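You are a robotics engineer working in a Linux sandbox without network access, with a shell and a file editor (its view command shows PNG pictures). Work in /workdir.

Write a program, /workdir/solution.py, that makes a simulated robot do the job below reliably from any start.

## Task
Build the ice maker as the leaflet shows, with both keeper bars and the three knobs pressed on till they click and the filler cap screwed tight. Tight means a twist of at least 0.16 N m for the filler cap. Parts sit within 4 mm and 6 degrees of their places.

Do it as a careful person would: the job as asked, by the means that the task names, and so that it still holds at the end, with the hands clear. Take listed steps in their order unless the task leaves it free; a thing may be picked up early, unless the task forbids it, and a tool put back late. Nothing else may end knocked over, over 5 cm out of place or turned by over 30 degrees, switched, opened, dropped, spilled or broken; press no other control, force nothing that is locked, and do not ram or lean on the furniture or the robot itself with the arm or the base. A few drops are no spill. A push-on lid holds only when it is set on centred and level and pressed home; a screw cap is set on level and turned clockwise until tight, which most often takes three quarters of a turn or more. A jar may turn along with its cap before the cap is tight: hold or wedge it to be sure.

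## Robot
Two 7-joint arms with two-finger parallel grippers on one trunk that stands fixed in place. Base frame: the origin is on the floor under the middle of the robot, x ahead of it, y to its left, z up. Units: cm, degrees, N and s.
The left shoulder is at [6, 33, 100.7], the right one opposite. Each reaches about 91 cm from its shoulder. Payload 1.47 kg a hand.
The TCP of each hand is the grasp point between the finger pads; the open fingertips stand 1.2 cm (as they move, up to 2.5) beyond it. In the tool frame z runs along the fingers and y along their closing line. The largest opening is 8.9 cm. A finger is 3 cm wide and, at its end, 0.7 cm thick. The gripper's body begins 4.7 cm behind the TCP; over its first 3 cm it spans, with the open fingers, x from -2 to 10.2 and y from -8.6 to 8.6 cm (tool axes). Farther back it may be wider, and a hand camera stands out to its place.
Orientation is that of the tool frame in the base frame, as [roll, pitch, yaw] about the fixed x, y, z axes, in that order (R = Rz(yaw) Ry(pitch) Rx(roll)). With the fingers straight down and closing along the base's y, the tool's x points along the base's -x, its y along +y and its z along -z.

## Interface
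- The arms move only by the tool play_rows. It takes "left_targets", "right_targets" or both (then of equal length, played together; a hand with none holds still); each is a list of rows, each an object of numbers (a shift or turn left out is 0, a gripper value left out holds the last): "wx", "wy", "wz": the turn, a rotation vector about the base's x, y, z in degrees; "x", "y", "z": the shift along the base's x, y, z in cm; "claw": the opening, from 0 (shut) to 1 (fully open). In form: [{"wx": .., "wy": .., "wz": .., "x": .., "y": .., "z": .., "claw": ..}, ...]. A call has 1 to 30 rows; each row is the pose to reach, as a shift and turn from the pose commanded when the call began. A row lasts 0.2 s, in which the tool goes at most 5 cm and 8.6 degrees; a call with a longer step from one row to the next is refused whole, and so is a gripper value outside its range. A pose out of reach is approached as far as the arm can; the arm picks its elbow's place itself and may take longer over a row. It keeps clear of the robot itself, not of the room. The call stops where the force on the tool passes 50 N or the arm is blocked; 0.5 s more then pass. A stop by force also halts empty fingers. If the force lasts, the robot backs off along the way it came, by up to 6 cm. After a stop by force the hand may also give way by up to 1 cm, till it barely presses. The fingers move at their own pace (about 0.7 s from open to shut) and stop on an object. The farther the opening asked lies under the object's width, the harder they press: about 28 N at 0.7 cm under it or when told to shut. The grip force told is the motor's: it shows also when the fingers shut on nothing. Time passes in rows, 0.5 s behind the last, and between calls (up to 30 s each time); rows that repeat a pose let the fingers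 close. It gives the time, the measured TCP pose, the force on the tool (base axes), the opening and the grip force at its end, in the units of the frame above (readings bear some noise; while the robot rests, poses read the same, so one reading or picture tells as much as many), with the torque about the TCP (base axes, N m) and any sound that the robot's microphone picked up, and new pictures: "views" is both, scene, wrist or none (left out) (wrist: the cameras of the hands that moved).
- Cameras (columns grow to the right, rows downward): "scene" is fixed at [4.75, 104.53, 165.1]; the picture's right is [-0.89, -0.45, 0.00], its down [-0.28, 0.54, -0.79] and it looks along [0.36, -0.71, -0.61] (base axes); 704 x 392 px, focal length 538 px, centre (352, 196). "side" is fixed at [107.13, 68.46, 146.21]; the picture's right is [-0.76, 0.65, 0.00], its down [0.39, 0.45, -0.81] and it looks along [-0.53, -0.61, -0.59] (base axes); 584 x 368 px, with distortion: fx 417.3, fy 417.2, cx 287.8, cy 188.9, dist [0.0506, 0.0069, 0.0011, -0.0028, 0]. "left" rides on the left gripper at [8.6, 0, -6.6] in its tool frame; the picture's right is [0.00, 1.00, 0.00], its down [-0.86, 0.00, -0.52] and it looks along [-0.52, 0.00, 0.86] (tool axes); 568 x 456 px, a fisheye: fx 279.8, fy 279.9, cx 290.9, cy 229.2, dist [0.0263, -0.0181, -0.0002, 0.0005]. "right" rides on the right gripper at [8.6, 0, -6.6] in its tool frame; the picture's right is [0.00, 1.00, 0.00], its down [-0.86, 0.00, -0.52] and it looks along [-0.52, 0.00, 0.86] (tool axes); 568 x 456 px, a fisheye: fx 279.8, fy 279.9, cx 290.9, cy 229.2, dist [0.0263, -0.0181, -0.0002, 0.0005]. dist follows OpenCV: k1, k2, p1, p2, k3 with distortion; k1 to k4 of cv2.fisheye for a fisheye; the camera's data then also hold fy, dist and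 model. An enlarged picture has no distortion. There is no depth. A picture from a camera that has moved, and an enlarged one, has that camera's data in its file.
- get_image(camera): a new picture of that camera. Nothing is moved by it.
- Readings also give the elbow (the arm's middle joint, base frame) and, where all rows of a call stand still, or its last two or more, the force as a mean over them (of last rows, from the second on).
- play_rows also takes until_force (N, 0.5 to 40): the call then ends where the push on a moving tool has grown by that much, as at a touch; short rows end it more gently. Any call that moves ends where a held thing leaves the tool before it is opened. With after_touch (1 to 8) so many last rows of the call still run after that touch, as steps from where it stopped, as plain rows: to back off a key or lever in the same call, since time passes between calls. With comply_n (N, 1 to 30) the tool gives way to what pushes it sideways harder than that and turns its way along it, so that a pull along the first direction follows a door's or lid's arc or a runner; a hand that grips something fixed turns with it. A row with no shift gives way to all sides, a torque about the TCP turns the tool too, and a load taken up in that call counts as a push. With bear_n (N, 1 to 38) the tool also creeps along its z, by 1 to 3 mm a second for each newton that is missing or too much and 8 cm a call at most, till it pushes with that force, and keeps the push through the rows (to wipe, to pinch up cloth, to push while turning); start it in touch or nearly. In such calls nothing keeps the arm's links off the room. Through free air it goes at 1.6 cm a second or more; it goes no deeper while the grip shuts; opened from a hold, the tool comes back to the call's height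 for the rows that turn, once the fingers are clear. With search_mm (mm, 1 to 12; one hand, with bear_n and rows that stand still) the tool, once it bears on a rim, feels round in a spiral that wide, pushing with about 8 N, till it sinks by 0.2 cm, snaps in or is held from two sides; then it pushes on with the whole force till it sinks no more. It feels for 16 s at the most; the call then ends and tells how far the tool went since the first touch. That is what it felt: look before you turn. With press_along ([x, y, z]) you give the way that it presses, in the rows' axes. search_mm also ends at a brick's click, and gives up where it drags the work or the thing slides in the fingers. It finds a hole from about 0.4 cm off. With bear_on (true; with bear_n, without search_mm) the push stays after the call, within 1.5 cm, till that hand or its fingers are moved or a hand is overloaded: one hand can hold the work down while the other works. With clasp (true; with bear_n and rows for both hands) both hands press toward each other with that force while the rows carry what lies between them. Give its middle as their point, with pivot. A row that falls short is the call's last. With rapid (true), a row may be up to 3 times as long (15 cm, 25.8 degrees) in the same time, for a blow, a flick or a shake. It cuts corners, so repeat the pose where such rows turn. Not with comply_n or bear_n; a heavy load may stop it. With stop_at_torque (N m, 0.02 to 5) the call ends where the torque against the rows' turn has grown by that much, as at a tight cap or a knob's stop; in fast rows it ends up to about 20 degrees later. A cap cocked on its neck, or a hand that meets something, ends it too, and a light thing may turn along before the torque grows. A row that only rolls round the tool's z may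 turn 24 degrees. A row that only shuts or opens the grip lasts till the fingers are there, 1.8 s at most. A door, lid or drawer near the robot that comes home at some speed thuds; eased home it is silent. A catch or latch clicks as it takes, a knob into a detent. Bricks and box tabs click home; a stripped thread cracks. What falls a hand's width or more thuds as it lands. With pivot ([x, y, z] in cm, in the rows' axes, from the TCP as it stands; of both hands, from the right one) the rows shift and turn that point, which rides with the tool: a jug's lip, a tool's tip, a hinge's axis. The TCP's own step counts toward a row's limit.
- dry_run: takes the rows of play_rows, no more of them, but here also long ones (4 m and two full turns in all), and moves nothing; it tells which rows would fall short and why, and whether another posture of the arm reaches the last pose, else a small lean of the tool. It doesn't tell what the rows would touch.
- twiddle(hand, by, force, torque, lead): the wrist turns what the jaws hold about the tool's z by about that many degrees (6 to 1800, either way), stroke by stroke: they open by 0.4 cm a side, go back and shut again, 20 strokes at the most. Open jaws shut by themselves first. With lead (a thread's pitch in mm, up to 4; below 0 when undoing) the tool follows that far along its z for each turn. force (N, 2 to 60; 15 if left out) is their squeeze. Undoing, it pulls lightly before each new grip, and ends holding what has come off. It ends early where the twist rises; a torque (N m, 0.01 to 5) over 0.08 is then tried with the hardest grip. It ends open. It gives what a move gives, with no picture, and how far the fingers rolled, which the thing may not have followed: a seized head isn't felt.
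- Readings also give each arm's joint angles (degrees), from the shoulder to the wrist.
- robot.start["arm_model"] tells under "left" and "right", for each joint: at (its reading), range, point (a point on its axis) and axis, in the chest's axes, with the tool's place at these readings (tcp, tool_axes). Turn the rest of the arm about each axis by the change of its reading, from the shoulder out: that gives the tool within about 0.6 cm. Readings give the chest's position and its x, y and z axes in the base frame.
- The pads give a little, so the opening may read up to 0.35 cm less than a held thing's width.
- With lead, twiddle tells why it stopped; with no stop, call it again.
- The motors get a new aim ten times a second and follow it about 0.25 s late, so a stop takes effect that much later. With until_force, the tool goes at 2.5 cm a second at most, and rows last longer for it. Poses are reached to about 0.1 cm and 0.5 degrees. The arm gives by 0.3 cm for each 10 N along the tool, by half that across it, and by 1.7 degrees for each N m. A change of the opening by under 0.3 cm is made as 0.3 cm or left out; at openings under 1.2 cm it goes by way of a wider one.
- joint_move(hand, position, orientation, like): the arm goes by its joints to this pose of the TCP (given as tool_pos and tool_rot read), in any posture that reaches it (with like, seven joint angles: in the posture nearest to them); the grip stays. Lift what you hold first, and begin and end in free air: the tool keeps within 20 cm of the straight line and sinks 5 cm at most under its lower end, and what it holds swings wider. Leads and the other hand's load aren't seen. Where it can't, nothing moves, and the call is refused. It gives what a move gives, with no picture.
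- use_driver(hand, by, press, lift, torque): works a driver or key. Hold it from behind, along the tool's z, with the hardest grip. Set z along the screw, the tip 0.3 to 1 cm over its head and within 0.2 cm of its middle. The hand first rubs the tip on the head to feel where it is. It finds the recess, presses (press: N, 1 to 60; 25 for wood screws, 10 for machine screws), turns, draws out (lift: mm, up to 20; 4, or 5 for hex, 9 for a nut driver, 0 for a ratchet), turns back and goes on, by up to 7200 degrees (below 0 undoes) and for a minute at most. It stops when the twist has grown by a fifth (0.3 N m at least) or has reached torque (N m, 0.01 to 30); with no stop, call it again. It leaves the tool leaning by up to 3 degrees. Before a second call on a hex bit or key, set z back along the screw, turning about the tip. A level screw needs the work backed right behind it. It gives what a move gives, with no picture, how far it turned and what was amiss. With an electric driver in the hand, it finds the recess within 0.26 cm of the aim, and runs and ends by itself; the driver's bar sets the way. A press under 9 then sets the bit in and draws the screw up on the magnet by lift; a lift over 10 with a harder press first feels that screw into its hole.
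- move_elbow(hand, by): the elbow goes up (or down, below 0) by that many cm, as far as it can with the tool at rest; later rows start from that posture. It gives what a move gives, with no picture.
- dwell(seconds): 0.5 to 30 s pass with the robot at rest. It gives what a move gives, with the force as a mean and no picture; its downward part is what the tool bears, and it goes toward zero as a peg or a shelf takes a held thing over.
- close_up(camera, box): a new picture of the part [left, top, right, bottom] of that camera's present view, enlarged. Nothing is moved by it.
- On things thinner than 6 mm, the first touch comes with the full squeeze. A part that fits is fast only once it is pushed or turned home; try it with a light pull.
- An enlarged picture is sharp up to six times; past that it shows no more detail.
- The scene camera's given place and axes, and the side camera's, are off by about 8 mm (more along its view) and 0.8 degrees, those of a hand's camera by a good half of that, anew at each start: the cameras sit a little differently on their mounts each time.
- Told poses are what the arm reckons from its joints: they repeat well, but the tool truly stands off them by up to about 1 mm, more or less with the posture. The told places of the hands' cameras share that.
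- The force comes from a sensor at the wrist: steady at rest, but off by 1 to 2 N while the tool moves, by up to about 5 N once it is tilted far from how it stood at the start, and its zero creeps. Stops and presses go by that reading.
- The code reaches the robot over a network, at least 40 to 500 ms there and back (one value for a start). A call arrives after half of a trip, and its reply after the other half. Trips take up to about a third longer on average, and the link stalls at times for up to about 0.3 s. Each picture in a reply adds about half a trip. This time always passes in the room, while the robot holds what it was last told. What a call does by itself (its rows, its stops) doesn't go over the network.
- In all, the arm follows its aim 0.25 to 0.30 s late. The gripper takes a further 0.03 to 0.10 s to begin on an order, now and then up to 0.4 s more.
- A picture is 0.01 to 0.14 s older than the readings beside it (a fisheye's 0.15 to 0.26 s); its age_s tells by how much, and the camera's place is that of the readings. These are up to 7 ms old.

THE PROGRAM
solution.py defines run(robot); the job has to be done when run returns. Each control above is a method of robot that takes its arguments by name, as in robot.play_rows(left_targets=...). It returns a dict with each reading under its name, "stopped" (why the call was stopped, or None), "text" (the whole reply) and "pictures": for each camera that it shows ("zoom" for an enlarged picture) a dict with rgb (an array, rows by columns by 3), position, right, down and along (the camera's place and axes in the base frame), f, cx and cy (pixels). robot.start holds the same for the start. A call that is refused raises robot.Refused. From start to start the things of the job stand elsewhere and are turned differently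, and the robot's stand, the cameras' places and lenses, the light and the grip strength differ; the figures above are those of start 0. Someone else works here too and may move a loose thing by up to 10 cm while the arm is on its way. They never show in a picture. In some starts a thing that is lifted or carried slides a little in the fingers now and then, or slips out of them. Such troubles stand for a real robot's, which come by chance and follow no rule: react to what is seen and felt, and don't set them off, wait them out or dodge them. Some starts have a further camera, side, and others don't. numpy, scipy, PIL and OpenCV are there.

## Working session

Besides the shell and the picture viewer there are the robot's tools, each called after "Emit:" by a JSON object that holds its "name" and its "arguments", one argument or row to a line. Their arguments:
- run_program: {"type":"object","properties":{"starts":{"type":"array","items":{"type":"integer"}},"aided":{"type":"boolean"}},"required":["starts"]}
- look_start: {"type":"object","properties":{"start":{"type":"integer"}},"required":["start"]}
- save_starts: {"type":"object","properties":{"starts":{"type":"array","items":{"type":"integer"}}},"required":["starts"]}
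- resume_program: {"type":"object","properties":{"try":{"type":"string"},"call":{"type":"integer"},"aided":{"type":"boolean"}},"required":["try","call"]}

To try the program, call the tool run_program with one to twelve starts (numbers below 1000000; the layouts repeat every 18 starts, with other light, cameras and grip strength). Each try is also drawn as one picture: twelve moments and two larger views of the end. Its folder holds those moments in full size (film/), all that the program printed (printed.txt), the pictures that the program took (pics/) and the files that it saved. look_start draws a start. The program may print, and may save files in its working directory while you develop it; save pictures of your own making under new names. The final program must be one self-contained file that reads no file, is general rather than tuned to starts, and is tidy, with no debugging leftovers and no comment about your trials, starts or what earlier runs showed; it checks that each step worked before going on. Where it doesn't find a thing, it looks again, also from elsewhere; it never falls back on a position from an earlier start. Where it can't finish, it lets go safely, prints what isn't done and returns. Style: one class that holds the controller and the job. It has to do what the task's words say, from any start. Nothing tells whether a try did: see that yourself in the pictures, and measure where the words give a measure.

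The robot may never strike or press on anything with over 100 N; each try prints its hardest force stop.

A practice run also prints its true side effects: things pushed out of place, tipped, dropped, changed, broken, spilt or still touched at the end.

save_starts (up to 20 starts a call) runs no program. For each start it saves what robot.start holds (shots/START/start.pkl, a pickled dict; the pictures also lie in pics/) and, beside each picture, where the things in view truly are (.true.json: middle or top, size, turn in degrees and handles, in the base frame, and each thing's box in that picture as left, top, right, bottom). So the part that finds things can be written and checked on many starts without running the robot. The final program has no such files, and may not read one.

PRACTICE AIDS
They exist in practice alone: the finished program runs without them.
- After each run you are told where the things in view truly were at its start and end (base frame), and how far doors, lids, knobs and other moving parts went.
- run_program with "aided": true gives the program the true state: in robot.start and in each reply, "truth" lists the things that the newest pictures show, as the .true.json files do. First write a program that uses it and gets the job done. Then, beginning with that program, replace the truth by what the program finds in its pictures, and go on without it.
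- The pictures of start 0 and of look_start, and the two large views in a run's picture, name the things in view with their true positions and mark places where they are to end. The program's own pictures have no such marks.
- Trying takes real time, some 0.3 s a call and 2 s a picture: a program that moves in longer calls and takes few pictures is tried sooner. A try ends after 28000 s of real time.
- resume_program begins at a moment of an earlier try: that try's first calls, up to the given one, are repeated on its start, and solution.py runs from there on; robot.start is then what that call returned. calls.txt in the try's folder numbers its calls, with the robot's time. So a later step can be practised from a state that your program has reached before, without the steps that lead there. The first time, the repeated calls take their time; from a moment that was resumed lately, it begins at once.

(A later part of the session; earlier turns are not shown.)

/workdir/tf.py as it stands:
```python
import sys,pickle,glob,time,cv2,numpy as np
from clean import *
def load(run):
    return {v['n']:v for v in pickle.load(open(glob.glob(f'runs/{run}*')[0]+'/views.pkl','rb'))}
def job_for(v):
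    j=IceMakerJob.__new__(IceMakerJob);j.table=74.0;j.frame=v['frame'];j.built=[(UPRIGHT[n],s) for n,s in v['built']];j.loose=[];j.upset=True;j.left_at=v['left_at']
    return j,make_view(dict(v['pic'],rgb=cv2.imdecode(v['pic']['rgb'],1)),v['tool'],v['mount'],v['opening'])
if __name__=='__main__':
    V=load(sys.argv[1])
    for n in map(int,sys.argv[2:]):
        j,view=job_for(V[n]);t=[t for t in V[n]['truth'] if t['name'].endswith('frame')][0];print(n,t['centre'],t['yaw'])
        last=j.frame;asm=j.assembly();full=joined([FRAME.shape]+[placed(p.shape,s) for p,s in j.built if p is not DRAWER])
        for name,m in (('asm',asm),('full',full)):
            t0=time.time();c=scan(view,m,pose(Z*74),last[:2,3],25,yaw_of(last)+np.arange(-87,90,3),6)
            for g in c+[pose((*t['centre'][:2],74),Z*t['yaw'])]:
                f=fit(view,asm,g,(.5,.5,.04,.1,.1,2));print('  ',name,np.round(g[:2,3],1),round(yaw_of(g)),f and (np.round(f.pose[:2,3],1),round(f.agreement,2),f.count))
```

```bash
cd /workdir && grep -n "def examine" solution.py && sed -n "$(grep -n 'def examine' solution.py | cut -d: -f1),+62p" solution.py; sed -n "$(grep -n 'def plan_grip' solution.py | cut -d: -f1),+50p" solution.py; sed -n 1260,1345p solution.py; cat t169b.py | head -40
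```

```text
1443:    def examine(self, part, guess, goal):
    def examine(self, part, guess, goal):
        """Measures a loose part from close by. Returns the plan for gripping it, or None."""
        plan = self.plan_pick(part, guess, goal)
        for _ in range(3):
            found = plan and self.recognise(part, *plan)
            if not found:
                return None
            part, grasp = found.part, plan[1] @ plan[2]
            plan = self.plan_pick(part, found.pose, goal)
            if plan and is_near(grasp, plan[1] @ plan[2], 2.5, 35):
                break
        return plan

    def locate(self, part, goal):
        """Finds a loose part: where it was noted, or else by looking round.

        One that has left the hand comes first, as it may lie in the way of the others.
        """
        views, near = None, vec(self.edge + 20, -20 if part.hand == "right" else 35)
        first = self.frame
        if self.left_at is not None:
            near, first = self.left_at[:3, 3], self.left_at
            if all(gap(thing.pose, first)[0] > 2 for thing in self.known(part)):
                self.take_note(self.overview(part.hand, *near[:2], height=32), part)
        while True:
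            if self.known(part):
                thing = min(self.known(part),
                            key=lambda t: norm((t.pose - first)[:2, 3]) - 30 * t.score)
                self.loose = [other for other in self.loose if other is not thing]
                plan = self.examine(thing.part, thing.pose, goal)
                if plan:
                    return plan
                near = thing.pose[:3, 3]
                if views is not None:
                    continue
            views = views or self.sweep(part.hand, near)
            view = next(views, None)
            if view is None:
                raise LookupError("it is not to be seen")
            self.take_note(view, part)

    def grasp(self, part, lying, grip):
        hand, goal = part.hand, lying @ grip
        ready = goal @ pose(-5 * Z)
        self.approach(part, ready)
        self.way_out = hand, self.tool(hand)
        self.missed.append(lying)
        if self.move(hand, ready, goal, until_force=5):
            if not is_near(self.tool(hand), goal, 0.5, 3):
                raise RuntimeError("the fingers met something")
            self.move(hand, self.tool(hand) @ pose(-0.15 * Z))
        self.set_opening(hand, 0)
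        if not part.width - 0.3 < self.opening(hand) < part.widest:
            raise RuntimeError("the grip missed")
        self.missed.pop()
        self.held = Record(part=part, pose=inv(self.tool(hand)) @ lying, source=lying, setbacks=0)
        self.way_out = None
        if part.is_long and hand == "right" and lying[2, 3] < self.table + 1.5 * BOARD:
            self.vacant.append(lying[:3, 3])

    def holds(self):
        return self.held and self.opening(self.held.part.hand) > self.held.part.width - 0.3

    def plan_grip(self, part, lying, goal=None):
        """The part, its pose (of those that are alike) and a grip that reaches it and the goal."""
        def tools(start, grip):
            return [start @ grip, goal @ grip] if part is UPRIGHT[part.name] else [start @ grip]

        def cost(option):
            lean, hides_bore = angle_between(option[1][:3, 2], -Z), option[1] is KNOB.grips[-1]
            return self.awkwardness(part, *tools(*option)) + lean / 8 + hides_bore

        options = [(lying @ pose(turn=Z * yaw), grip) for yaw in part.twins for grip in part.grips]
        for option in sorted(options, key=cost):
            places = tools(*option)
            if self.reaches(part.hand, places[0], *(shifted(m, Z * 7) for m in places)):
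                return part, *option
        return None

    def plan_pick(self, part, lying, goal):
        """A plan for a grip, or else for drawing the part away from the frame first."""
        def has_room(way, tool):
            return self.room_beside(way, tool, self.frame) > 0.2

        plan = self.plan_grip(part, lying, goal)
        if (part.is_long or lying[2, 3] > self.table + LOW
                or plan and has_room(part, plan[1] @ plan[2])):
            return plan
        way, lying = hemmed_in(part), levelled(lying)
        way.grips = [grip for grip in way.grips if has_room(way, lying @ grip)]
        return self.plan_grip(way, lying) or plan

    def recognise(self, part, way, lying, grip):
        """The best fit of a part from above a grip or, as the glare differs, from beside it."""
        grasp = lying @ grip
        homeward = ARMS[way.hand].shoulder - grasp[:3, 3]
        aside = grasp[:3, 1] * np.copysign(6, grasp[:2, 1] @ homeward[:2])
        shifts = (0, -CUP_PITCH, CUP_PITCH) if self.upset and part is TRAY else (0,)
        for tool in (grasp, shifted(grasp, aside + 2 * Z)):
            view = self.hover(way, lying, tool)
            fits = [self.measure(view, part, lying @ pose(shift * Y)) for shift in shifts]
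            if self.upset and not part.is_long:
                region = lying[2, 3] - part.base - self.table, lying[:2, 3], 6
                fits += self.spot(view, part, [region], 1)
            found = best_of(fits)
            if found and self.is_convincing(found):
                return found
        return None

    def examine(self, part, guess, goal):
        """Measures a loose part from close by. Returns the plan for gripping it, or None."""
        plan = self.plan_pick(part, guess, goal)
        for _ in range(3):
            found = plan and self.recognise(part, *plan)
        mount, frame = self.mounts[hand], self.frame
        table_doubt = 0.15 if self.table == TABLE_HEIGHT else 0.03

        def misses(values, shots):
            error, standing = pose(values[:3], values[3:6]), pose(values[6:9], Z * values[9])
            rows = [values[:6] / 0.5, [(values[8] - self.table) / table_doubt]]
            for view, found in shots:
                m = view.camera @ inv(error) @ inv(view.camera) @ standing
                miss = np.r_[m[:3, 3] - found.pose[:3, 3], turn_of(m @ inv(found.pose))]
                scatter = inv(found.certainty) + np.diag(np.repeat(POSE_SCATTER, 3) ** 2)
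                rows.append(np.linalg.solve(np.linalg.cholesky(scatter), miss))
            return np.concatenate(rows)

        for spread in ((0.7, 0.7, 0.6, 1, 1, 2), (0.15, 0.15, 0.15, 0.4, 0.4, 0.4)):
            shots = [(view, fit(view, FRAME.shape, frame, spread)) for view in views]
            shots = [(view, found) for view, found in shots if found and found.agreement > 0.6]
            best = least_squares(misses, np.r_[np.zeros(6), frame[:3, 3], yaw_of(frame)],
                                 args=(shots,))
            mount, frame = mount @ pose(best.x[:3], best.x[3:6]), pose(best.x[6:9], Z * best.x[9])
            for view in views:
                view.camera = view.tool @ mount
        if len(shots) < 3 or best.cost > 40:
            raise RuntimeError("the views of the frame disagree")
        self.mounts[hand], self.frame, self.table = mount, frame, frame[2, 3]
        return views

    # ------------------------------------------------------------------------ the table

    def shows_table(self, view, points):
        return blueness(sample(view.image, project(view, points)[None])[0]) < self.wood

    def chart(self, view):
        """Enters in the map where a picture shows bare table."""
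        points = self.grid.reshape(-1, 3)
        seen = in_sight(view, points, [(FRAME.shape.solids, self.frame, 0.8)])
        bare = blueness(sample(view.image, project(view, self.grid))) < self.wood
        self.seen |= seen.reshape(bare.shape)
        self.bare |= seen.reshape(bare.shape) & bare

    def covered(self, m, hx, hy):
        """The cells of the map under a rectangle of these half sizes."""
        return (abs(carried(inv(m), self.grid)[..., :2]) < (hx, hy)).all(2)

    def room_map(self, bare):
        """For each cell the distance to the nearest obstacle; below zero within one."""
        free = cv2.medianBlur((bare | (self.grid[..., 0] < self.edge + 1.5)).astype(np.uint8), 3)
        outside, inside = (cv2.distanceTransform(m, cv2.DIST_L2, 3) for m in (free, 1 - free))
        return CELL * (outside - inside)

    def room_at(self, room, points):
        cells = np.round((points[..., :2] - self.grid[0, 0, :2]) / CELL).astype(int)
        cells = cells.clip(0, len(room) - 1)
        return room[cells[..., 1], cells[..., 0]].min(-1)

    def free_place(self, yaw, wish, front, hand="left"):
        """A pose for the frame on bare table near a wished place, with room `front` cm ahead of
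        it and within reach of the hand that is to work there."""
        drawers = [self.covered(thing.pose, 11, 9) for thing in self.loose if thing.part is DRAWER]
        taken = np.any([np.zeros_like(self.bare), *drawers], axis=0)
        now, later = self.room_map(self.bare & ~taken), self.room_map(self.bare | taken)
        best, places = None, vec(*wish, self.table) + rectangle(-2, 14, -16, 20)
        stretch = overreach(hand, places)
        for turn in (0, -8, 8, -16, 16):
            spin = pose(turn=Z * (yaw + turn))
            under = self.room_at(now, places[:, None] + carried(spin, FOOTPRINT))
            ahead = self.room_at(later, places[:, None]
                                 + carried(spin, rectangle(-10.2, 10.2, -7 - front, -7)))
            cost = 20 * np.maximum(0, 1.5 - under) + 3 * np.maximum(0, 1.5 - ahead) + 3 * stretch \
                + abs(places[:, :2] - wish) @ (0.5, 0.1) + abs(turn) / 8
            if best is None or cost.min() < best[0]:
                best = cost.min(), under[cost.argmin()], shifted(spin, places[cost.argmin()])
        if best[1] < 0.4:
            raise RuntimeError("no room for the frame")
        return best[2]

    def faces_right(self, views):
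        """Whether the drawer opening is on the side it is taken to be: the table shows through."""
        flipped, votes = self.frame @ pose(turn=Z * 180), 0
        for view in views:
            for sign, m, other in ((1, self.frame, flipped), (-1, flipped, self.frame)):
                points = carried(m, rectangle(-8, 8, -11, -8))
                through = in_sight(view, points, [(FRAME.shape.solids, m, 0.4)]) \
                    & hidden(carried(inv(other), points), carried(inv(other), view.camera[:3, 3]),
                             FRAME.shape.solids[1:2], 0)
                votes += sign * (self.shows_table(view, points) - 0.3)[through].sum()
        return votes >= 0
from tf import *
def show(n,m): print(n,np.round(m[:3,3],2).tolist(),np.round(turn_of(pose(turn=Z*-yaw_of(m))@m),1).tolist(),round(float(yaw_of(m)),1))
for s in (169,170,160,163,166,167):
    V=load(f'034_start{s}');seen=set()
    for n in sorted(V):
        v=V[n]
        if v['left_at'] is None or not v['wide'] or len(v['built']) in seen or norm(v['left_at'][2,3]-81)>1.5: continue
        seen.add(len(v['built']))
        j,view=job_for(v);j.has_slipped=True;j.frame=levelled(v['left_at'],74);j.sweep=lambda h,p:[view]
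        t=[t for t in v['truth'] if t['name'].endswith('frame')];t0=time.time()
        try: j.find_frame('left');show((s,n),j.frame)
        except RuntimeError as x: print(s,n,x)
        print('      truth',t and (t[0]['centre'],t[0]['yaw'],t[0]['tilt']),'%.1fs'%(time.time()-t0))
```

```bash
cd /workdir && python -c "
import cv2,numpy as np
ims=[cv2.resize(cv2.imread(f'runs/035_start173/pics/{n}_zoom.png'),(600,480)) for n in ('006','016','020','026','031','038')]
cv2.imwrite('m173.png',np.vstack([np.hstack(ims[:3]),np.hstack(ims[3:])]))
"; grep -n -B12 -A12 -i "block" runs/035_start181/calls.txt | head -60; cat runs/035_start181/printed.txt
```

```text
knob: stopped in row 19 (right hand): the arm was blocked (forearm on something outside); the commanded pose is now the measured one
The ice maker is built.
```

View /workdir/m173.png

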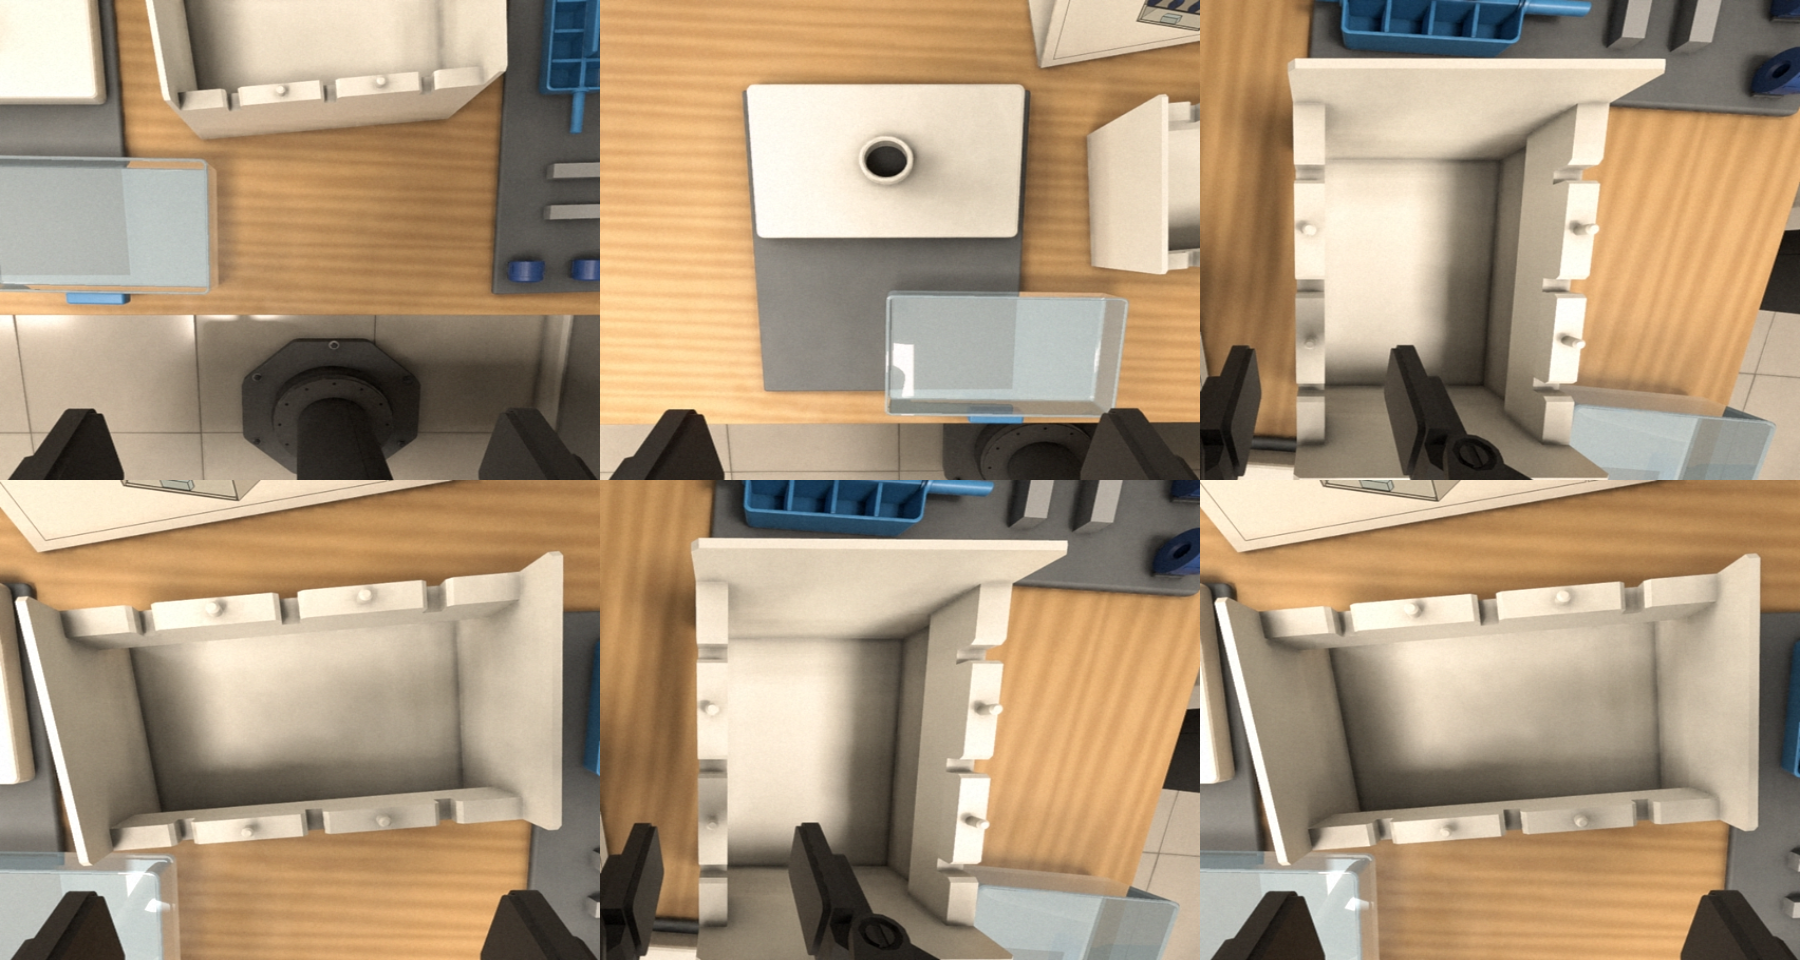

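```bash
cd /workdir && cat tf.py | head -40; cat runs/035_start173/pics/020_zoom.json; echo; sed -n "$(grep -n 'def reaches' solution.py | cut -d: -f1),+12p" solution.py; sed -n "$(grep -n 'def drag_frame' solution.py | cut -d: -f1),+22p" solution.py; sed -n "$(grep -n 'def hover' solution.py | cut -d: -f1),+22p" solution.py;  sed -n "$(grep -n 'def look(' solution.py | cut -d: -f1),+30p" solution.py; grep -n "def " solution.py | sed -n 60,200p | cut -c1-110
```

```text
import sys,pickle,glob,time,cv2,numpy as np
from clean import *
def load(run):
    return {v['n']:v for v in pickle.load(open(glob.glob(f'runs/{run}*')[0]+'/views.pkl','rb'))}
def job_for(v):
    j=IceMakerJob.__new__(IceMakerJob);j.table=74.0;j.frame=v['frame'];j.built=[(UPRIGHT[n],s) for n,s in v['built']];j.loose=[];j.upset=True;j.left_at=v['left_at']
    return j,make_view(dict(v['pic'],rgb=cv2.imdecode(v['pic']['rgb'],1)),v['tool'],v['mount'],v['opening'])
if __name__=='__main__':
    V=load(sys.argv[1])
    for n in map(int,sys.argv[2:]):
        j,view=job_for(V[n]);t=[t for t in V[n]['truth'] if t['name'].endswith('frame')][0];print(n,t['centre'],t['yaw'])
        last=j.frame;asm=j.assembly();full=joined([FRAME.shape]+[placed(p.shape,s) for p,s in j.built if p is not DRAWER])
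        for name,m in (('asm',asm),('full',full)):
            t0=time.time();c=scan(view,m,pose(Z*74),last[:2,3],25,yaw_of(last)+np.arange(-87,90,3),6)
            for g in c+[pose((*t['centre'][:2],74),Z*t['yaw'])]:
                f=fit(view,asm,g,(.5,.5,.04,.1,.1,2));print('  ',name,np.round(g[:2,3],1),round(yaw_of(g)),f and (np.round(f.pose[:2,3],1),round(f.agreement,2),f.count))
{"position": [76.96, 6.11, 99.62], "right": [-0.9949, -0.1005, -0.0032], "down": [-0.1, 0.9869, 0.127], "along": [-0.0096, 0.1267, -0.9919], "f": 333.3, "cx": 115.1, "cy": 351.5, "age_s": 0.217}
    def reaches(self, hand, *goals):
        return all(self.joints_for(hand, goal) is not None for goal in goals)

    def within_reach(self, hand, goal):
        """The pose, shifted into the arm's range as far as needed, and the joint angles for it."""
        middle = ARMS[hand].shoulder + 45 * X * (norm(outward(hand, goal)) < 45)
        way = unit((middle - goal[:3, 3]) * (1, 1, 0))
        for distance in range(0, 22, 2):
            angles = self.joints_for(hand, shifted(goal, way * distance))
            if angles is not None:
                return shifted(goal, way * distance), angles
        raise RuntimeError("out of reach")

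    def drag_frame(self, goal, hand):
        """Drags the frame by a side wall, and looks with a hand where it has come to stand."""
        plan = self.plan_grip(FRAME_BY_WALL, self.frame)
        if not plan:
            raise RuntimeError("the frame is out of reach")
        self.park("right")
        try:
            self.grasp(*plan)
            self.move_held(goal, pace=0.5, until_force=15)
            self.frame = levelled(self.held_pose(), self.table)
        finally:
            self.held = self.way_out = None
            self.set_opening("left", FRAME_BY_WALL.opening)
            self.park("left")
        self.missed = []
        self.find_frame(hand)

    def make_room(self, part, lying, grip):
        """Drags the frame away from a part that lies too near it to be gripped, if need be."""
        def is_free(frame):
            return (self.room_at(room, carried(frame, FOOTPRINT)) > 0.4
                    and not self.is_over_frame(part, self.frame @ inv(frame) @ lying, 7.5))

    def hover(self, part, at, grasp):
        """A close picture of a part, from above the pose in which it is gripped."""
        self.approach(part, above(grasp))
        return self.look(part.hand, extent(part, at), 2)

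    def view_frame(self, hand, heading, lean):
        """A picture of the whole frame, with the hand at this heading and lean."""
        tool = downward(carried(self.frame, 6 * Z), heading, lean) @ pose(-CAMERA_MOUNT[:3, 3])
        tool = shifted(tool, -26 * (tool @ CAMERA_MOUNT)[:3, 2])
        self.fly(hand, self.within_reach(hand, tool)[0], FULL_OPENING)
        return self.look(hand, extent(FRAME, self.frame), 1.5)

    def assembly(self, whole=False):
        """A model of what is built. Unless `whole`, parts with play only hide the others."""
        members = [(p is BAR or p is COVER or whole, placed(p.shape, seat))
                   for p, seat in self.built]
        members += [(True, placed(SHAFT, seat)) for p, seat in self.built if p is TRAY]
        return joined([FRAME.shape] + [shape for firm, shape in members if firm],
                      [shape for firm, shape in members if not firm])

    def in_the_way(self):
        return [] if self.frame is None else [(self.assembly(), self.frame)]

    def look(self, hand, points, margin):
        """An enlarged picture from the hand's camera that takes in these points and a margin."""
        lens = self.robot.start["pictures"][hand]
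        tool = self.tool(hand)
        rays = carried(inv(tool @ self.mounts[hand]), points)
        depths = np.maximum(rays[:, 2:], 3)
        low = np.maximum(((rays[:, :2] - margin) / depths).min(0), (-1.3, -1.3))
        high = np.minimum(((rays[:, :2] + margin) / depths).max(0), (1.3, 0.7))
        low, high = np.minimum(low, high - 0.35), np.maximum(high, low + 0.35)
        flat = np.dstack(np.meshgrid(*np.linspace(low, high, 5).T))
        off_axis = norm(flat, axis=2, keepdims=True) + 1e-9
        pixels = (lens["cx"], lens["cy"]) + lens["f"] * flat * np.arctan(off_axis) / off_axis
        corners = vec(pixels[:, 0, 0].max(), pixels[0, :, 1].max(),
                      pixels[:, -1, 0].min(), pixels[-1, :, 1].min())
        corners = corners.clip(0, lens["rgb"].shape[1::-1] * 2)
        reply = self.robot.close_up(camera=hand, box=corners.astype(int).tolist())
        return make_view(reply["pictures"]["zoom"], tool, self.mounts[hand], self.opening(hand))

    def overview(self, hand, x, y, height=44):
        """A wide picture from above a place on the table."""
        self.park("left" if hand == "right" else "right")
        tool = downward((x, y, self.table + height), 180, 20) @ pose(-CAMERA_MOUNT[:3, 3])
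        self.fly(hand, self.within_reach(hand, tool)[0], FULL_OPENING)
        return self.look(hand, [(x, y, self.table)], 0.62 * height)

    def hover(self, part, at, grasp):
        """A close picture of a part, from above the pose in which it is gripped."""
        self.approach(part, above(grasp))
        return self.look(part.hand, extent(part, at), 2)

    def view_frame(self, hand, heading, lean):
524:def polish(view, shape, guess, spread, axes, others, offset):
563:def best_of(fits):
567:def favoured(*fits):
576:def fit(view, shape, guess, spread, others=(), axes=None):
585:    def best_from(offsets):
595:def table_grid(centre, radius, height, cell):
602:def scan(view, shape, rest, centre, radius, yaws, count):
647:def distinct(things, apart):
658:def grips(place, headings, width, leans=(0, 12, 24)):
665:def part(name, shape, hand, grips, opening, width, twins=(0,), base=0, aim=(0, 0, 7), back=0):
679:def extent(part, m):
683:def fallen(upright, tilt, middle, width, tipping=80, yaw=0):
702:def hemmed_in(way):
793:def outward(hand, tool):
798:def overreach(hand, places):
804:def away_from_camera(tool):
808:def above(grasp):
818:    def __init__(self, robot):
845:    def tool(self, hand):
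850:    def opening(self, hand):
853:    def chain(self, hand, angles):
865:    def joints_for(self, hand, goal):
892:    def best_branch(self, hand, angles):
901:    def reaches(self, hand, *goals):
904:    def within_reach(self, hand, goal):
914:    def route(self, hand, goal, rider):
937:    def command(self, control, **arguments):
943:    def move(self, hand, *goals, pace=3.0, spin=6.5, rest=1, opening=None, **options):
968:    def go(self, hand, *goals, **options):
975:    def settle(self, hand, goal):
980:    def nudge(self, **shifts):
988:    def set_opening(self, hand, opening):
991:    def fly(self, hand, goal, opening=None):
1010:    def approach(self, part, tool):
1016:    def park(self, hand):
1022:    def look(self, hand, points, margin):
1040:    def overview(self, hand, x, y, height=44):
1047:    def hover(self, part, at, grasp):
1052:    def view_frame(self, hand, heading, lean):
1059:    def assembly(self, whole=False):
1067:    def in_the_way(self):
1070:    def cleared(self, tool, body, way, margin):
1077:    def grounded(self, view, part, m):
1087:    def measure(self, view, part, guess):
1092:        def tilted(m, shift, tilt):
1118:    def is_over_frame(self, part, m, front=7):
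1122:    def can_rest(self, found):
1134:    def is_illusion(self, view, found):
1145:    def is_convincing(self, found):
1158:    def spot(self, view, part, regions, count):
1170:    def in_view(self, view):
1177:    def missing(self, part):
1180:    def known(self, part):
1183:    def take_note(self, view, part):
1196:    def keep_best(self, part, count):
1200:    def sweep(self, hand, near):
1209:    def fit_frame(self, view, guess, spread=0.5, others=()):
1215:    def fit_leaning_frame(self, view, guess):
1222:    def track(self, view, others=(), spread=0.5):
1230:    def find_frame(self, hand):
1233:        def best_by(fitter):
1254:    def calibrate(self, hand, angles):
1263:        def misses(values, shots):
1288:    def shows_table(self, view, points):
1291:    def chart(self, view):
1299:    def covered(self, m, hx, hy):
1303:    def room_map(self, bare):
1309:    def room_at(self, room, points):
1314:    def free_place(self, yaw, wish, front, hand="left"):
1335:    def faces_right(self, views):
1347:    def survey(self):
1376:    def elbow_room(self, part, tool, obstacles):
1384:    def room_beside(self, part, tool, frame):
1389:    def awkwardness(self, part, tool, *later):
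1397:    def plan_grip(self, part, lying, goal=None):
1399:        def tools(start, grip):
1402:        def cost(option):
1413:    def plan_pick(self, part, lying, goal):
1415:        def has_room(way, tool):
1426:    def recognise(self, part, way, lying, grip):
1443:    def examine(self, part, guess, goal):
1456:    def locate(self, part, goal):
1484:    def grasp(self, part, lying, grip):
1503:    def holds(self):
1506:    def held_pose(self):
1509:    def move_held(self, goal, **options):
1516:    def carry(self, goal, lift=OVER_PARTS):
1519:        def at_lift(tool):
1522:        def clear(tool, way):
1539:    def aim(self, seat):
1556:    def aim_pose(self, seat):
1563:    def measure_held(self, view):
1579:    def lower(self, goal, force=4):
1585:    def let_go(self, retreat=5 * Z):
1591:    def press_home(self, way, **steps):
1611:    def put_back(self):
1618:    def tip_over(self):
1633:    def drag_frame(self, goal, hand):
1650:    def make_room(self, part, lying, grip):
1652:        def is_free(frame):
1656:        def spacing(frame):
1677:    def recover(self, hand):
1694:    def attempts(self, hand, what, step, count=6):
1710:    def check_seat(self, view, part, seat):
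1723:    def bring(self, part, seat):
1744:    def lift_frame_to(self, goal):
1762:    def move_frame(self, yaw, wish, front, hand):
1765:        def step():
1780:    def stand_frame_for_drawer(self):
1791:    def insert_drawer(self, part, seat):
1810:    def push_drawer_home(self, hand):
1812:        def pusher(depth):
1843:    def stand_frame_for_parts(self):
1857:    def insert_resting(self, part, seat):
1867:    def insert_bar(self, part, seat):
1878:    def insert_knob(self, part, seat):
1880:        def way_left():
1905:    def screw_cap(self):
1907:        def twist():
1941:    def install(self, part, insert):
1951:    def build(self):
1964:    def run(self):
1965:        def lay_down():
1979:def run(robot):
```

View /workdir/runs/035_start181/film.png

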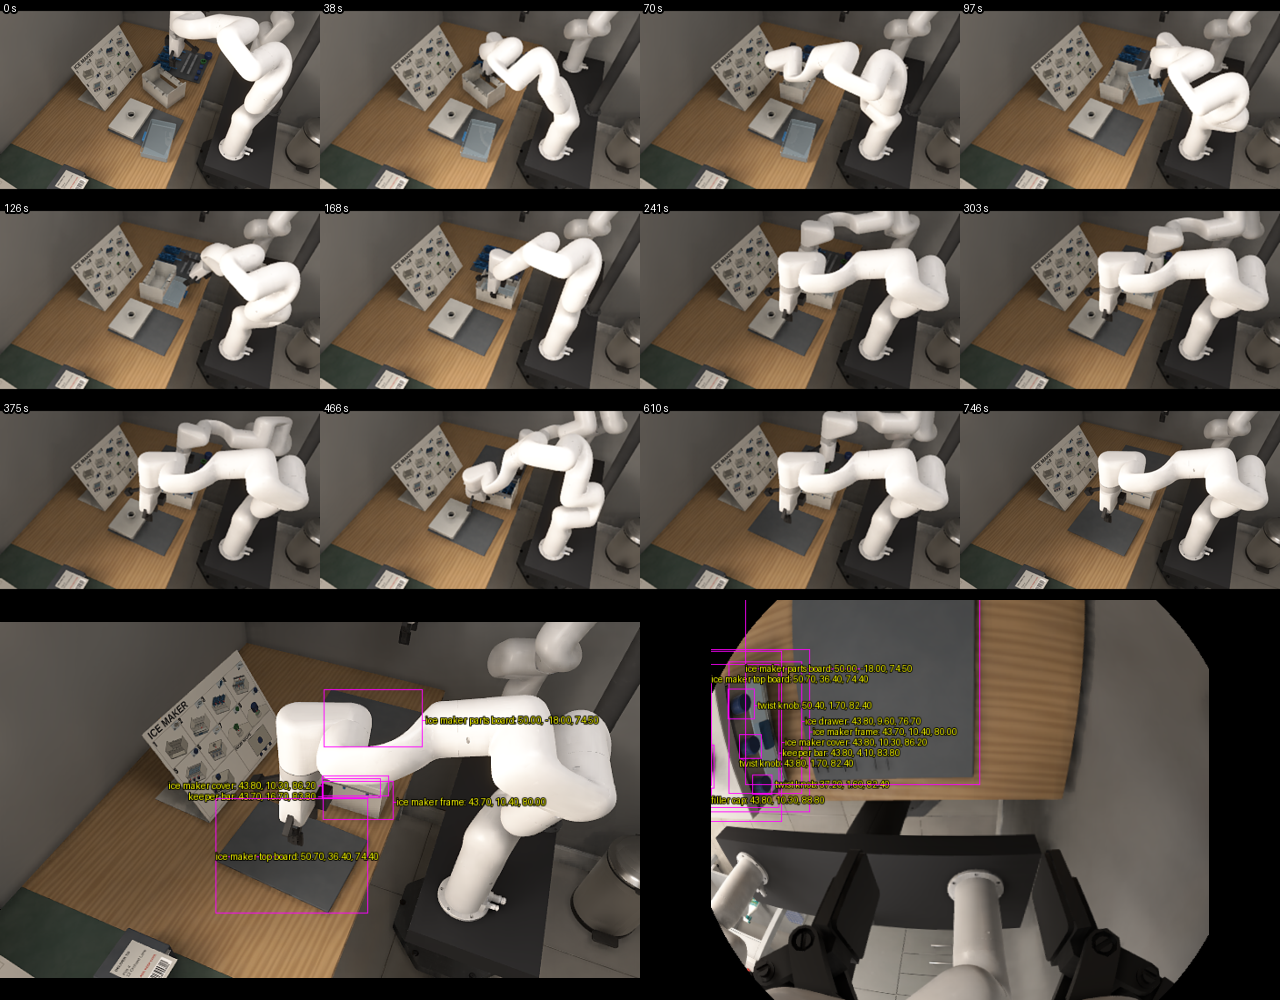

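```bash
cd /workdir && sed -n 845,1020p solution.py; sed -n 1516,1562p solution.py; sed -n 1878,1904p solution.py; sed -n 1941,1980p solution.py
```

```text
    def tool(self, hand):
        m = pose(self.state[f"{hand}_tool_pos"])
        m[:3, :3] = Rotation.from_euler("xyz", self.state[f"{hand}_tool_rot"], True).as_matrix()
        return m

    def opening(self, hand):
        return self.state[f"{hand}_gripper_width"]

    def chain(self, hand, angles):
        """The joints' places and axes, and the tool's pose, at these joint angles."""
        arm = self.robot.start["arm_model"][hand]
        m, places, axes = pose(self.state["chest position"]), [], []
        for at, point, axis, angle in zip(arm["at"], arm["point"], arm["axis"], angles):
            places.append(carried(m, point))
            axes.append(m[:3, :3] @ axis)
            m = m @ pose(point, unit(vec(*axis)) * (angle - at)) @ pose(-vec(*point))
        tool = pose(arm["tcp"])
        tool[:3, :3] = np.transpose(arm["tool_axes"])
        return np.array(places), np.array(axes), m @ tool

    def joints_for(self, hand, goal):
        """Joint angles that reach a tool pose with some room to spare, or None."""
        right, left = self.zones[hand]
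        if (not all(right < y < left for y in carried(goal, [0 * Z, -WRIST * Z])[:, 1])
                or norm(outward(hand, goal)) < LEAST_SPAN):
            return None
        angles = vec(*ARMS[hand].posture)
        swing = np.radians(np.interp(goal[1, 3], (-15, 5), ARMS[hand].swivel))
        for _ in range(60):
            places, axes, tool = self.chain(hand, angles)
            turn = turn_of(goal @ inv(tool))
            if abs(turn @ axes[6]) > 20:
                angles[6] += turn @ axes[6]
                continue
            miss = np.r_[goal[:3, 3] - tool[:3, 3], 30 * np.radians(turn),
                         10 * (swing - swivel(places))]
            if abs(miss).max() < 0.05:
                return self.best_branch(hand, angles)
            nudged = [places + 1e-4 * np.cross(axis, places - place) * (np.arange(7) > j)[:, None]
                      for j, (place, axis) in enumerate(zip(places, axes))]
            jacobian = np.r_[np.cross(axes, tool[:3, 3] - places).T, 30 * axes.T,
                             [[1e5 * (swivel(p) - swivel(places)) for p in nudged]]]
            step = np.degrees(np.linalg.solve(jacobian.T @ jacobian + 0.5 * np.eye(7),
                                              jacobian.T @ miss))
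            angles += step * min(1, 15 / abs(step).max())
        return None

    def best_branch(self, hand, angles):
        """Of the two ways that the shoulder gives one posture, the one that this arm keeps to."""
        low, high = np.transpose(self.robot.start["arm_model"][hand]["range"])
        twin = angles * (1, -1, 1, 1, 1, 1, 1) + (180, 0, 180, 0, 0, 0, 0)
        angles = min(((a + 180) % 360 - 180 for a in (angles, twin)),
                     key=lambda a: norm(a[:3] - ARMS[hand].branch))
        usable = (angles > low + 6).all() and (angles < high - 6).all() and angles[3] > 22
        return angles if usable else None

    def reaches(self, hand, *goals):
        return all(self.joints_for(hand, goal) is not None for goal in goals)

    def within_reach(self, hand, goal):
        """The pose, shifted into the arm's range as far as needed, and the joint angles for it."""
        middle = ARMS[hand].shoulder + 45 * X * (norm(outward(hand, goal)) < 45)
        way = unit((middle - goal[:3, 3]) * (1, 1, 0))
        for distance in range(0, 22, 2):
            angles = self.joints_for(hand, shifted(goal, way * distance))
            if angles is not None:
                return shifted(goal, way * distance), angles
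        raise RuntimeError("out of reach")

    def route(self, hand, goal, rider):
        """Tool poses toward a goal, along which a pose that rides in the hand goes straight.

        They turn the way that the wrist allows, and keep the arm from folding or stretching.
        """
        start = self.tool(hand)
        end, angles = self.within_reach(hand, goal)
        spin = heading_of(end) - heading_of(start)
        wrist_axis = self.chain(hand, angles)[1][6]
        roll = (angles[6] - self.state[f"{hand}_joint angles"][6]) * np.sign(wrist_axis[2])
        spin += 360 * round((roll - spin) / 360)
        steps = 2 + int(max(abs(spin) / 6.4, norm((end - start)[:2, 3]) / 2.4))
        path = [spun(between(start @ rider, spun(end @ rider, -spin), share), spin * share)
                @ inv(rider) for share in np.linspace(0, 1, steps)]
        spans = np.linspace(norm(outward(hand, start)), norm(outward(hand, end)), steps)
        for m, even in zip(path, spans):
            span = norm(outward(hand, m))
            allowed = np.clip(span, min(even, EASY_SPAN[0]), max(even, EASY_SPAN[1]))
            m[:3, 3] += unit(outward(hand, m)) * (allowed - span)
        return path

    # ------------------------------------------------------------------------ motion

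    def command(self, control, **arguments):
        """Has the robot act, keeps its readings and listens for a click."""
        self.state = getattr(self.robot, control)(**arguments)
        self.clicked |= any(line.startswith("heard") and ("snap" in line or "click" in line)
                            for line in self.state["text"].splitlines())

    def move(self, hand, *goals, pace=3.0, spin=6.5, rest=1, opening=None, **options):
        """Goes straight through these tool poses; tells whether something stopped it.

        `pace` and `spin` are the longest shift and turn of a row; `rest` rows stand at the end.
        """
        path, last = [], self.tool(hand)
        for goal in goals:
            distance, angle = gap(last, goal)
            n = int(max(distance / pace, angle / spin)) + 1
            path += [between(last, goal, k / n) for k in range(1, n + 1)]
            last = goal
        path += [last] * rest
        while path:
            start, rows = self.tool(hand), []
            while path and len(rows) < 30 and gap(start, path[0])[1] < 170:
                m = path.pop(0)
                step = np.r_[m[:3, 3] - start[:3, 3], turn_of(m @ inv(start))]
                rows.append(dict(zip(("x", "y", "z", "wx", "wy", "wz"), step.tolist())))
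            if opening is not None:
                rows[0]["claw"] = opening / FULL_OPENING
            self.command("play_rows", **{f"{hand}_targets": rows}, **options)
            if self.state["stopped"]:
                return True
        return False

    def go(self, hand, *goals, **options):
        """A move that must arrive."""
        if self.move(hand, *goals, **options):
            raise RuntimeError(self.state["stopped"])
        if not is_near(self.tool(hand), goals[-1], 2, 5):
            raise RuntimeError("the arm fell short")

    def settle(self, hand, goal):
        for _ in range(3):
            if not is_near(self.tool(hand), goal, 0.04, 0.25):
                self.go(hand, goal)

    def nudge(self, **shifts):
        """Shifts the aims of the named hands, however far a load holds the hands off them."""
        n = int(max(map(norm, shifts.values())) / 0.3) + 1
        shares = np.minimum(np.arange(1, n + 3) / n, 1)
        self.command("play_rows", **{
            f"{hand}_targets": [dict(zip("xyz", (share * shift).tolist())) for share in shares]
            for hand, shift in shifts.items()})

    def set_opening(self, hand, opening):
        self.command("play_rows", **{f"{hand}_targets": [{"claw": opening / FULL_OPENING}]})

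    def fly(self, hand, goal, opening=None):
        """Takes the empty hand to a pose: straight if near, else through the free air above."""
        if not is_near(self.tool(hand), goal, 8, 30):
            ceiling = self.table + 24
            if self.tool(hand)[2, 3] < ceiling - 1:
                start = self.tool(hand)
                self.move(hand, shifted(start, Z * min(6, ceiling - start[2, 3])),
                          self.within_reach(hand, raised_to(start, ceiling))[0], pace=4, rest=0)
            high, angles = self.within_reach(hand, raised_to(goal, ceiling))
            orientation = Rotation.from_matrix(high[:3, :3]).as_euler("xyz", True)
            try:
                self.command("joint_move", hand=hand, position=high[:3, 3].tolist(),
                             orientation=orientation.tolist(), like=angles.tolist())
            except self.robot.Refused:
                self.move(hand, *self.route(hand, high, pose())[1:])
            if self.state["stopped"]:
                raise RuntimeError(self.state["stopped"])
        self.go(hand, goal, pace=4, opening=opening)

    def approach(self, part, tool):
        """Takes the hand, opened for a part, to a pose or as near above it as the frame allows."""
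        if part is not FRAME:
            tool = self.cleared(tool, hand_outline(part.opening, part.opening), Z, 0.5)
        self.fly(part.hand, tool, part.opening)

    def park(self, hand):
        if gap(self.tool(hand), ARMS[hand].park)[0] > 2:
            self.fly(hand, ARMS[hand].park)

    # ------------------------------------------------------------------------ looking
    def carry(self, goal, lift=OVER_PARTS):
        """Takes the held part over the goal. It goes low and is turned before it reaches the
        frame, so that it takes little harm if it slips."""
        def at_lift(tool):
            return shifted(tool, Z * (self.table + part.base + lift - (tool @ rider)[2, 3]))

        def clear(tool, way):
            return tool if part is FRAME else self.cleared(tool, body, way, 1.5)

        part, rider = self.held.part, self.held.pose
        body = np.r_[extent(part, rider), hand_outline(part.width, part.width)]
        end = goal @ inv(rider)
        end = clear(raised_to(end, at_lift(end)[2, 3]), Z)
        side = self.frame[:3, 1]
        side = side * np.copysign(1, side @ (ARMS[part.hand].shoulder - self.frame[:3, 3]))
        is_beside = side @ (self.held_pose() - self.frame)[:3, 3] > 7
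        gate = clear(at_lift(end), side) if is_beside else end
        path = [clear(at_lift(m), Z) for m in self.route(part.hand, gate, rider)]
        path = [raised_to(m, max(other[2, 3] for other in path[max(0, k - 1):k + 2]))
                for k, m in enumerate(path)]
        self.go(part.hand, self.within_reach(part.hand, path[0])[0], *path[1:],
                raised_to(path[-1], end[2, 3]), self.within_reach(part.hand, end)[0], pace=2.5)

    def aim(self, seat):
        """Holds the part just off its seat, with both measured in one picture."""
        part = self.held.part
        for _ in range(4):
            if self.move_held(self.aim_pose(seat), until_force=6):
                raise RuntimeError("something is in the way")
            self.way_out = part.hand, self.tool(part.hand)
            both = np.r_[extent(part, self.held_pose()), extent(part, self.frame @ seat)]
            view = self.look(part.hand, both, 2 if part.is_long else 4.5)
            self.measure_held(view)
            hides_frame, others = part is DRAWER, [(part.shape, self.held_pose())]
            if not (hides_frame or self.track(view, others) or self.track(view, others, 1.5)):
                raise RuntimeError("the frame is not where it was")
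            if is_near(self.held_pose(), self.aim_pose(seat), 0.7, 3):
                return
        raise RuntimeError("the aim does not settle")

    def aim_pose(self, seat):
        part, m = self.held.part, self.frame @ seat
        shift = part.back * away_from_camera(m @ inv(self.held.pose))
        if part is BAR:
            shift = (self.frame - m)[:3, 3] * (0.4, 0.4, 0)
        return shifted(m @ pose(part.aim), shift)

    def insert_knob(self, part, seat):
        """Sets a knob on its shaft and presses it home while the left hand backs the frame."""
        def way_left():
            return (self.frame @ seat - self.held_pose())[:3, 3] @ inward

        grip = self.bring(part, seat)
        inward = self.frame[:3, 1]
        brace = self.frame @ downward((0.9 * seat[0, 3], 9.3, 9.2), 270, -20)
        self.fly("left", shifted(brace, 2.5 * inward), 4)
        self.move("left", brace, pace=0.5, until_force=3)
        try:
            self.settle("right", self.frame @ seat @ pose(-2.2 * Y) @ grip)
            self.move_held(self.frame @ seat @ pose(0.5 * Y), pace=0.25, until_force=7)
            if way_left() > 0.3:
                self.move("right", rest=6, bear_n=12, search_mm=3, press_along=inward.tolist())
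            if way_left() > 0.45:
                raise RuntimeError("the bore missed the shaft")
            self.let_go((carried(grip, 2.4 * Z)[1] + 4.1) * -inward)
            clicked = self.press_home(2 * inward, right=0.4 * inward, left=-0.45 * inward)
        finally:
            self.move("left", shifted(brace, 4 * inward))
        view = self.view_frame("right", yaw_of(self.frame) + 270, 20)
        if not self.track(view, spread=1.2):
            self.find_frame("right")
        if not clicked:
            self.check_seat(view, part, seat)

    def install(self, part, insert):
        """Has `insert` put all parts of a kind in their seats."""
        self.park("left" if part.hand == "right" else "right")
        for seat in SEATS[part.name]:
            self.attempts(part.hand, part.name, lambda: insert(part, seat), count=10)
            self.built.append((part, seat))
            self.keep_best(part, self.missing(part))
            self.left_at, self.missed = None, []
        self.upset = False

    def build(self):
        self.survey()
        self.stand_frame_for_drawer()
        self.install(DRAWER, self.insert_drawer)
        self.stand_frame_for_parts()
        self.install(TRAY, self.insert_resting)
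        self.install(BAR, self.insert_bar)
        self.install(KNOB, self.insert_knob)
        self.install(COVER, self.insert_resting)
        self.install(STRAINER, self.insert_resting)
        self.install(CAP, self.insert_resting)
        self.attempts("left", "screwing the cap", self.screw_cap, count=3)

    def run(self):
        def lay_down():
            if self.held:
                self.put_back()

        for stage in (self.build, lay_down, lambda: self.park("right"), lambda: self.park("left")):
            try:
                stage()
            except self.troubles as trouble:
                print(f"Stopped: {trouble}")
        undone = [kind.name for kind in (DRAWER, TRAY, BAR, KNOB, COVER, STRAINER, CAP)
                  if self.missing(kind)] + ["screwing the cap tight"] * (not self.cap_tight)
        print("Not done: " + ", ".join(undone) if undone else "The ice maker is built.")


def run(robot):
    IceMakerJob(robot).run()
```

```bash
cd /workdir && awk '{printf "%s:%s:%s  ", $1,$2,substr($4,1,5)} NR%10==0{print ""}' runs/035_start181/calls.txt | sed -n 22,36p; ls runs/035_start181/pics | grep json | tr '\n' ' ' | cut -c1-1500; grep -l -i "blocked" runs/*/printed.txt; grep -h -i "blocked" runs/*/printed.txt | cut -c1-160
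```

```text
211:385.0:play_  212:386.0:play_  213:387.8:play_  214:389.3:play_  215:390.7:play_  216:392.1:play_  217:393.5:play_  218:395.6:play_  219:396.6:play_  220:398.2:play_  
221:400.2:joint  222:401.9:play_  223:402.0:close  224:404.3:play_  225:407.3:play_  226:408.5:play_  227:413.7:play_  228:415.1:play_  229:415.2:close  230:418.6:joint  
231:420.2:play_  232:422.0:play_  233:423.2:play_  234:424.2:play_  235:425.2:play_  236:428.3:play_  237:429.7:play_  238:431.0:play_  239:432.2:play_  240:434.6:play_  
241:436.0:play_  242:437.4:play_  243:438.9:play_  244:440.3:play_  245:442.7:play_  246:443.9:play_  247:445.1:play_  248:446.6:play_  249:449.0:joint  250:450.8:play_  
251:450.9:close  252:452.5:play_  253:454.8:joint  254:456.4:play_  255:456.5:close  256:461.8:play_  257:464.9:play_  258:466.1:play_  259:471.6:play_  260:475.2:play_  
261:475.3:close  262:477.0:play_  263:479.1:play_  264:480.1:play_  265:481.1:play_  266:482.1:play_  267:485.1:play_  268:486.6:play_  269:487.8:play_  270:489.1:play_  
271:491.3:play_  272:492.8:play_  273:494.2:play_  274:495.6:play_  275:497.6:play_  276:498.9:play_  277:500.2:play_  278:501.8:play_  279:503.4:joint  280:504.4:play_  
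281:504.5:close  282:505.8:play_  283:508.0:joint  284:509.6:play_  285:509.7:close  286:514.8:play_  287:517.8:play_  288:519.0:play_  289:524.5:play_  290:528.1:play_  
291:528.2:close  292:529.9:play_  293:531.8:play_  294:532.8:play_  295:533.8:play_  296:534.8:play_  297:537.9:play_  298:538.9:play_  299:540.2:play_  300:541.4:play_  
301:543.6:play_  302:545.1:play_  303:546.5:play_  304:548.3:play_  305:549.5:play_  306:550.8:play_  307:552.4:play_  308:553.8:joint  309:554.8:play_  310:554.9:close  
311:556.2:play_  312:558.1:joint  313:559.1:play_  314:560.8:play_  315:563.6:joint  316:565.1:play_  317:565.2:close  318:566.6:play_  319:569.6:play_  320:571.4:play_  
321:577.8:play_  322:578.8:play_  323:578.9:close  324:581.3:play_  325:582.3:play_  326:583.3:play_  327:586.2:play_  328:587.2:play_  329:588.4:play_  330:589.5:play_  
331:589.6:close  332:590.9:play_  333:594.6:joint  334:595.7:play_  335:597.2:joint  336:598.6:play_  337:598.7:close  338:600.5:play_  339:603.5:play_  340:604.8:play_  
341:610.2:play_  342:611.3:play_  343:611.4:close  344:613.3:play_  345:614.3:play_  346:615.3:play_  347:618.3:play_  348:619.4:play_  349:620.6:play_  350:621.6:play_  
351:621.7:close  352:624.4:joint  353:626.0:play_  354:626.1:close  355:627.5:play_  356:630.6:play_  357:632.3:play_  358:638.8:play_  359:639.8:play_  360:639.9:close  
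000_left.json 000_right.json 000_scene.json 000_side.json 006_zoom.json 010_zoom.json 013_zoom.json 017_zoom.json 035_zoom.json 040_zoom.json 045_zoom.json 050_zoom.json 055_zoom.json 065_zoom.json 083_zoom.json 093_zoom.json 098_zoom.json 115_zoom.json 119_zoom.json 124_zoom.json 128_zoom.json 133_zoom.json 137_zoom.json 141_zoom.json 149_zoom.json 157_zoom.json 162_zoom.json 170_zoom.json 178_zoom.json 183_zoom.json 191_zoom.json 199_zoom.json 204_zoom.json 211_zoom.json 232_zoom.json 239_zoom.json 258_zoom.json 264_zoom.json 288_zoom.json 292_zoom.json 299_zoom.json 320_zoom.json 324_zoom.json 331_zoom.json 351_zoom.json 358_zoom.json 365_zoom.json 373_zoom.json 379_zoom.json 386_zoom.json 394_zoom.json 397_zoom.json 403_zoom.json 412_zoom.json 417_zoom.json 
runs/005_start1/printed.txt
runs/018_start15/printed.txt
runs/027_start121/printed.txt
runs/027_start123/printed.txt
runs/027_start125/printed.txt
runs/035_start181/printed.txt
err [4.84 2.1  0.03] [-6.7  8.3 11.8] right [45.79, -15.9, 88.07] [173.9, -19.9, 14.4] F [-0.1, 0.1, -0.5] T [-0.02, -0.04, -0.01] w 8.88 0.0 stopped in row 9 (
err [2.28 0.76 0.2 ] [-7.3  5.9 10.3] right [34.79, -11.04, 84.25] [172.7, -22.3, 13.5] F [0.1, 0.0, -0.5] T [0.0, -0.03, -0.01] w 8.88 0.0 stopped in row 11 (r
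err [ 0.74  4.15 -0.83] [-17.4   2.   11.2] right [34.84, -11.29, 84.99] [-174.7, -2.7, -108.2] F [-0.1, 0.3, -0.3] T [-0.05, -0.03, -0.01] w 8.88 0.0 stopped i
err [ 2.65 13.83  1.31] [-26.2  21.9  58.7] right [34.96, -12.67, 85.36] [169.4, 2.0, 63.0] F [0.1, 0.3, -0.4] T [-0.07, -0.02, -0.01] w 8.88 0.1 stopped in row
err [ 1.5   1.81 -0.2 ] [-0.8  1.3 30.7] right [39.6, -28.33, 85.62] [178.5, 14.4, -29.7] F [-0.1, 0.5, 0.0] T [-0.09, 0.0, 0.03] w 8.88 0.0 stopped in row 6 (r
err [ 3.24 -3.99  1.28] [34.  23.5 50.1] right [39.24, -26.8, 85.33] [174.4, 10.6, -36.8] F [-0.2, 0.1, -0.3] T [-0.03, -0.02, 0.0] w 8.88 0.0 stopped in row 3 
err [ 0.88 -2.14 -0.53] [ -2.8  -5.5 -71.7] right [38.98, -25.0, 85.29] [175.4, 10.3, -12.7] F [-0.4, 0.5, -0.4] T [-0.08, -0.05, 0.01] w 8.88 0.0 stopped in ro
keeper bar: stopped in row 8 (right hand): the arm was blocked (forearm on something outside); the commanded pose is now the measured one
drawer: stopped in row 2 (left hand): the arm was blocked; the commanded pose is now the measured one
keeper bar: stopped in row 2 (right hand): the arm was blocked (forearm on something outside); the commanded pose is now the measured one
keeper bar: stopped (right hand): the arm was blocked (forearm on something outside); the commanded pose is now the measured one
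knob: stopped in row 19 (right hand): the arm was blocked (forearm on something outside); the commanded pose is now the measured one
```

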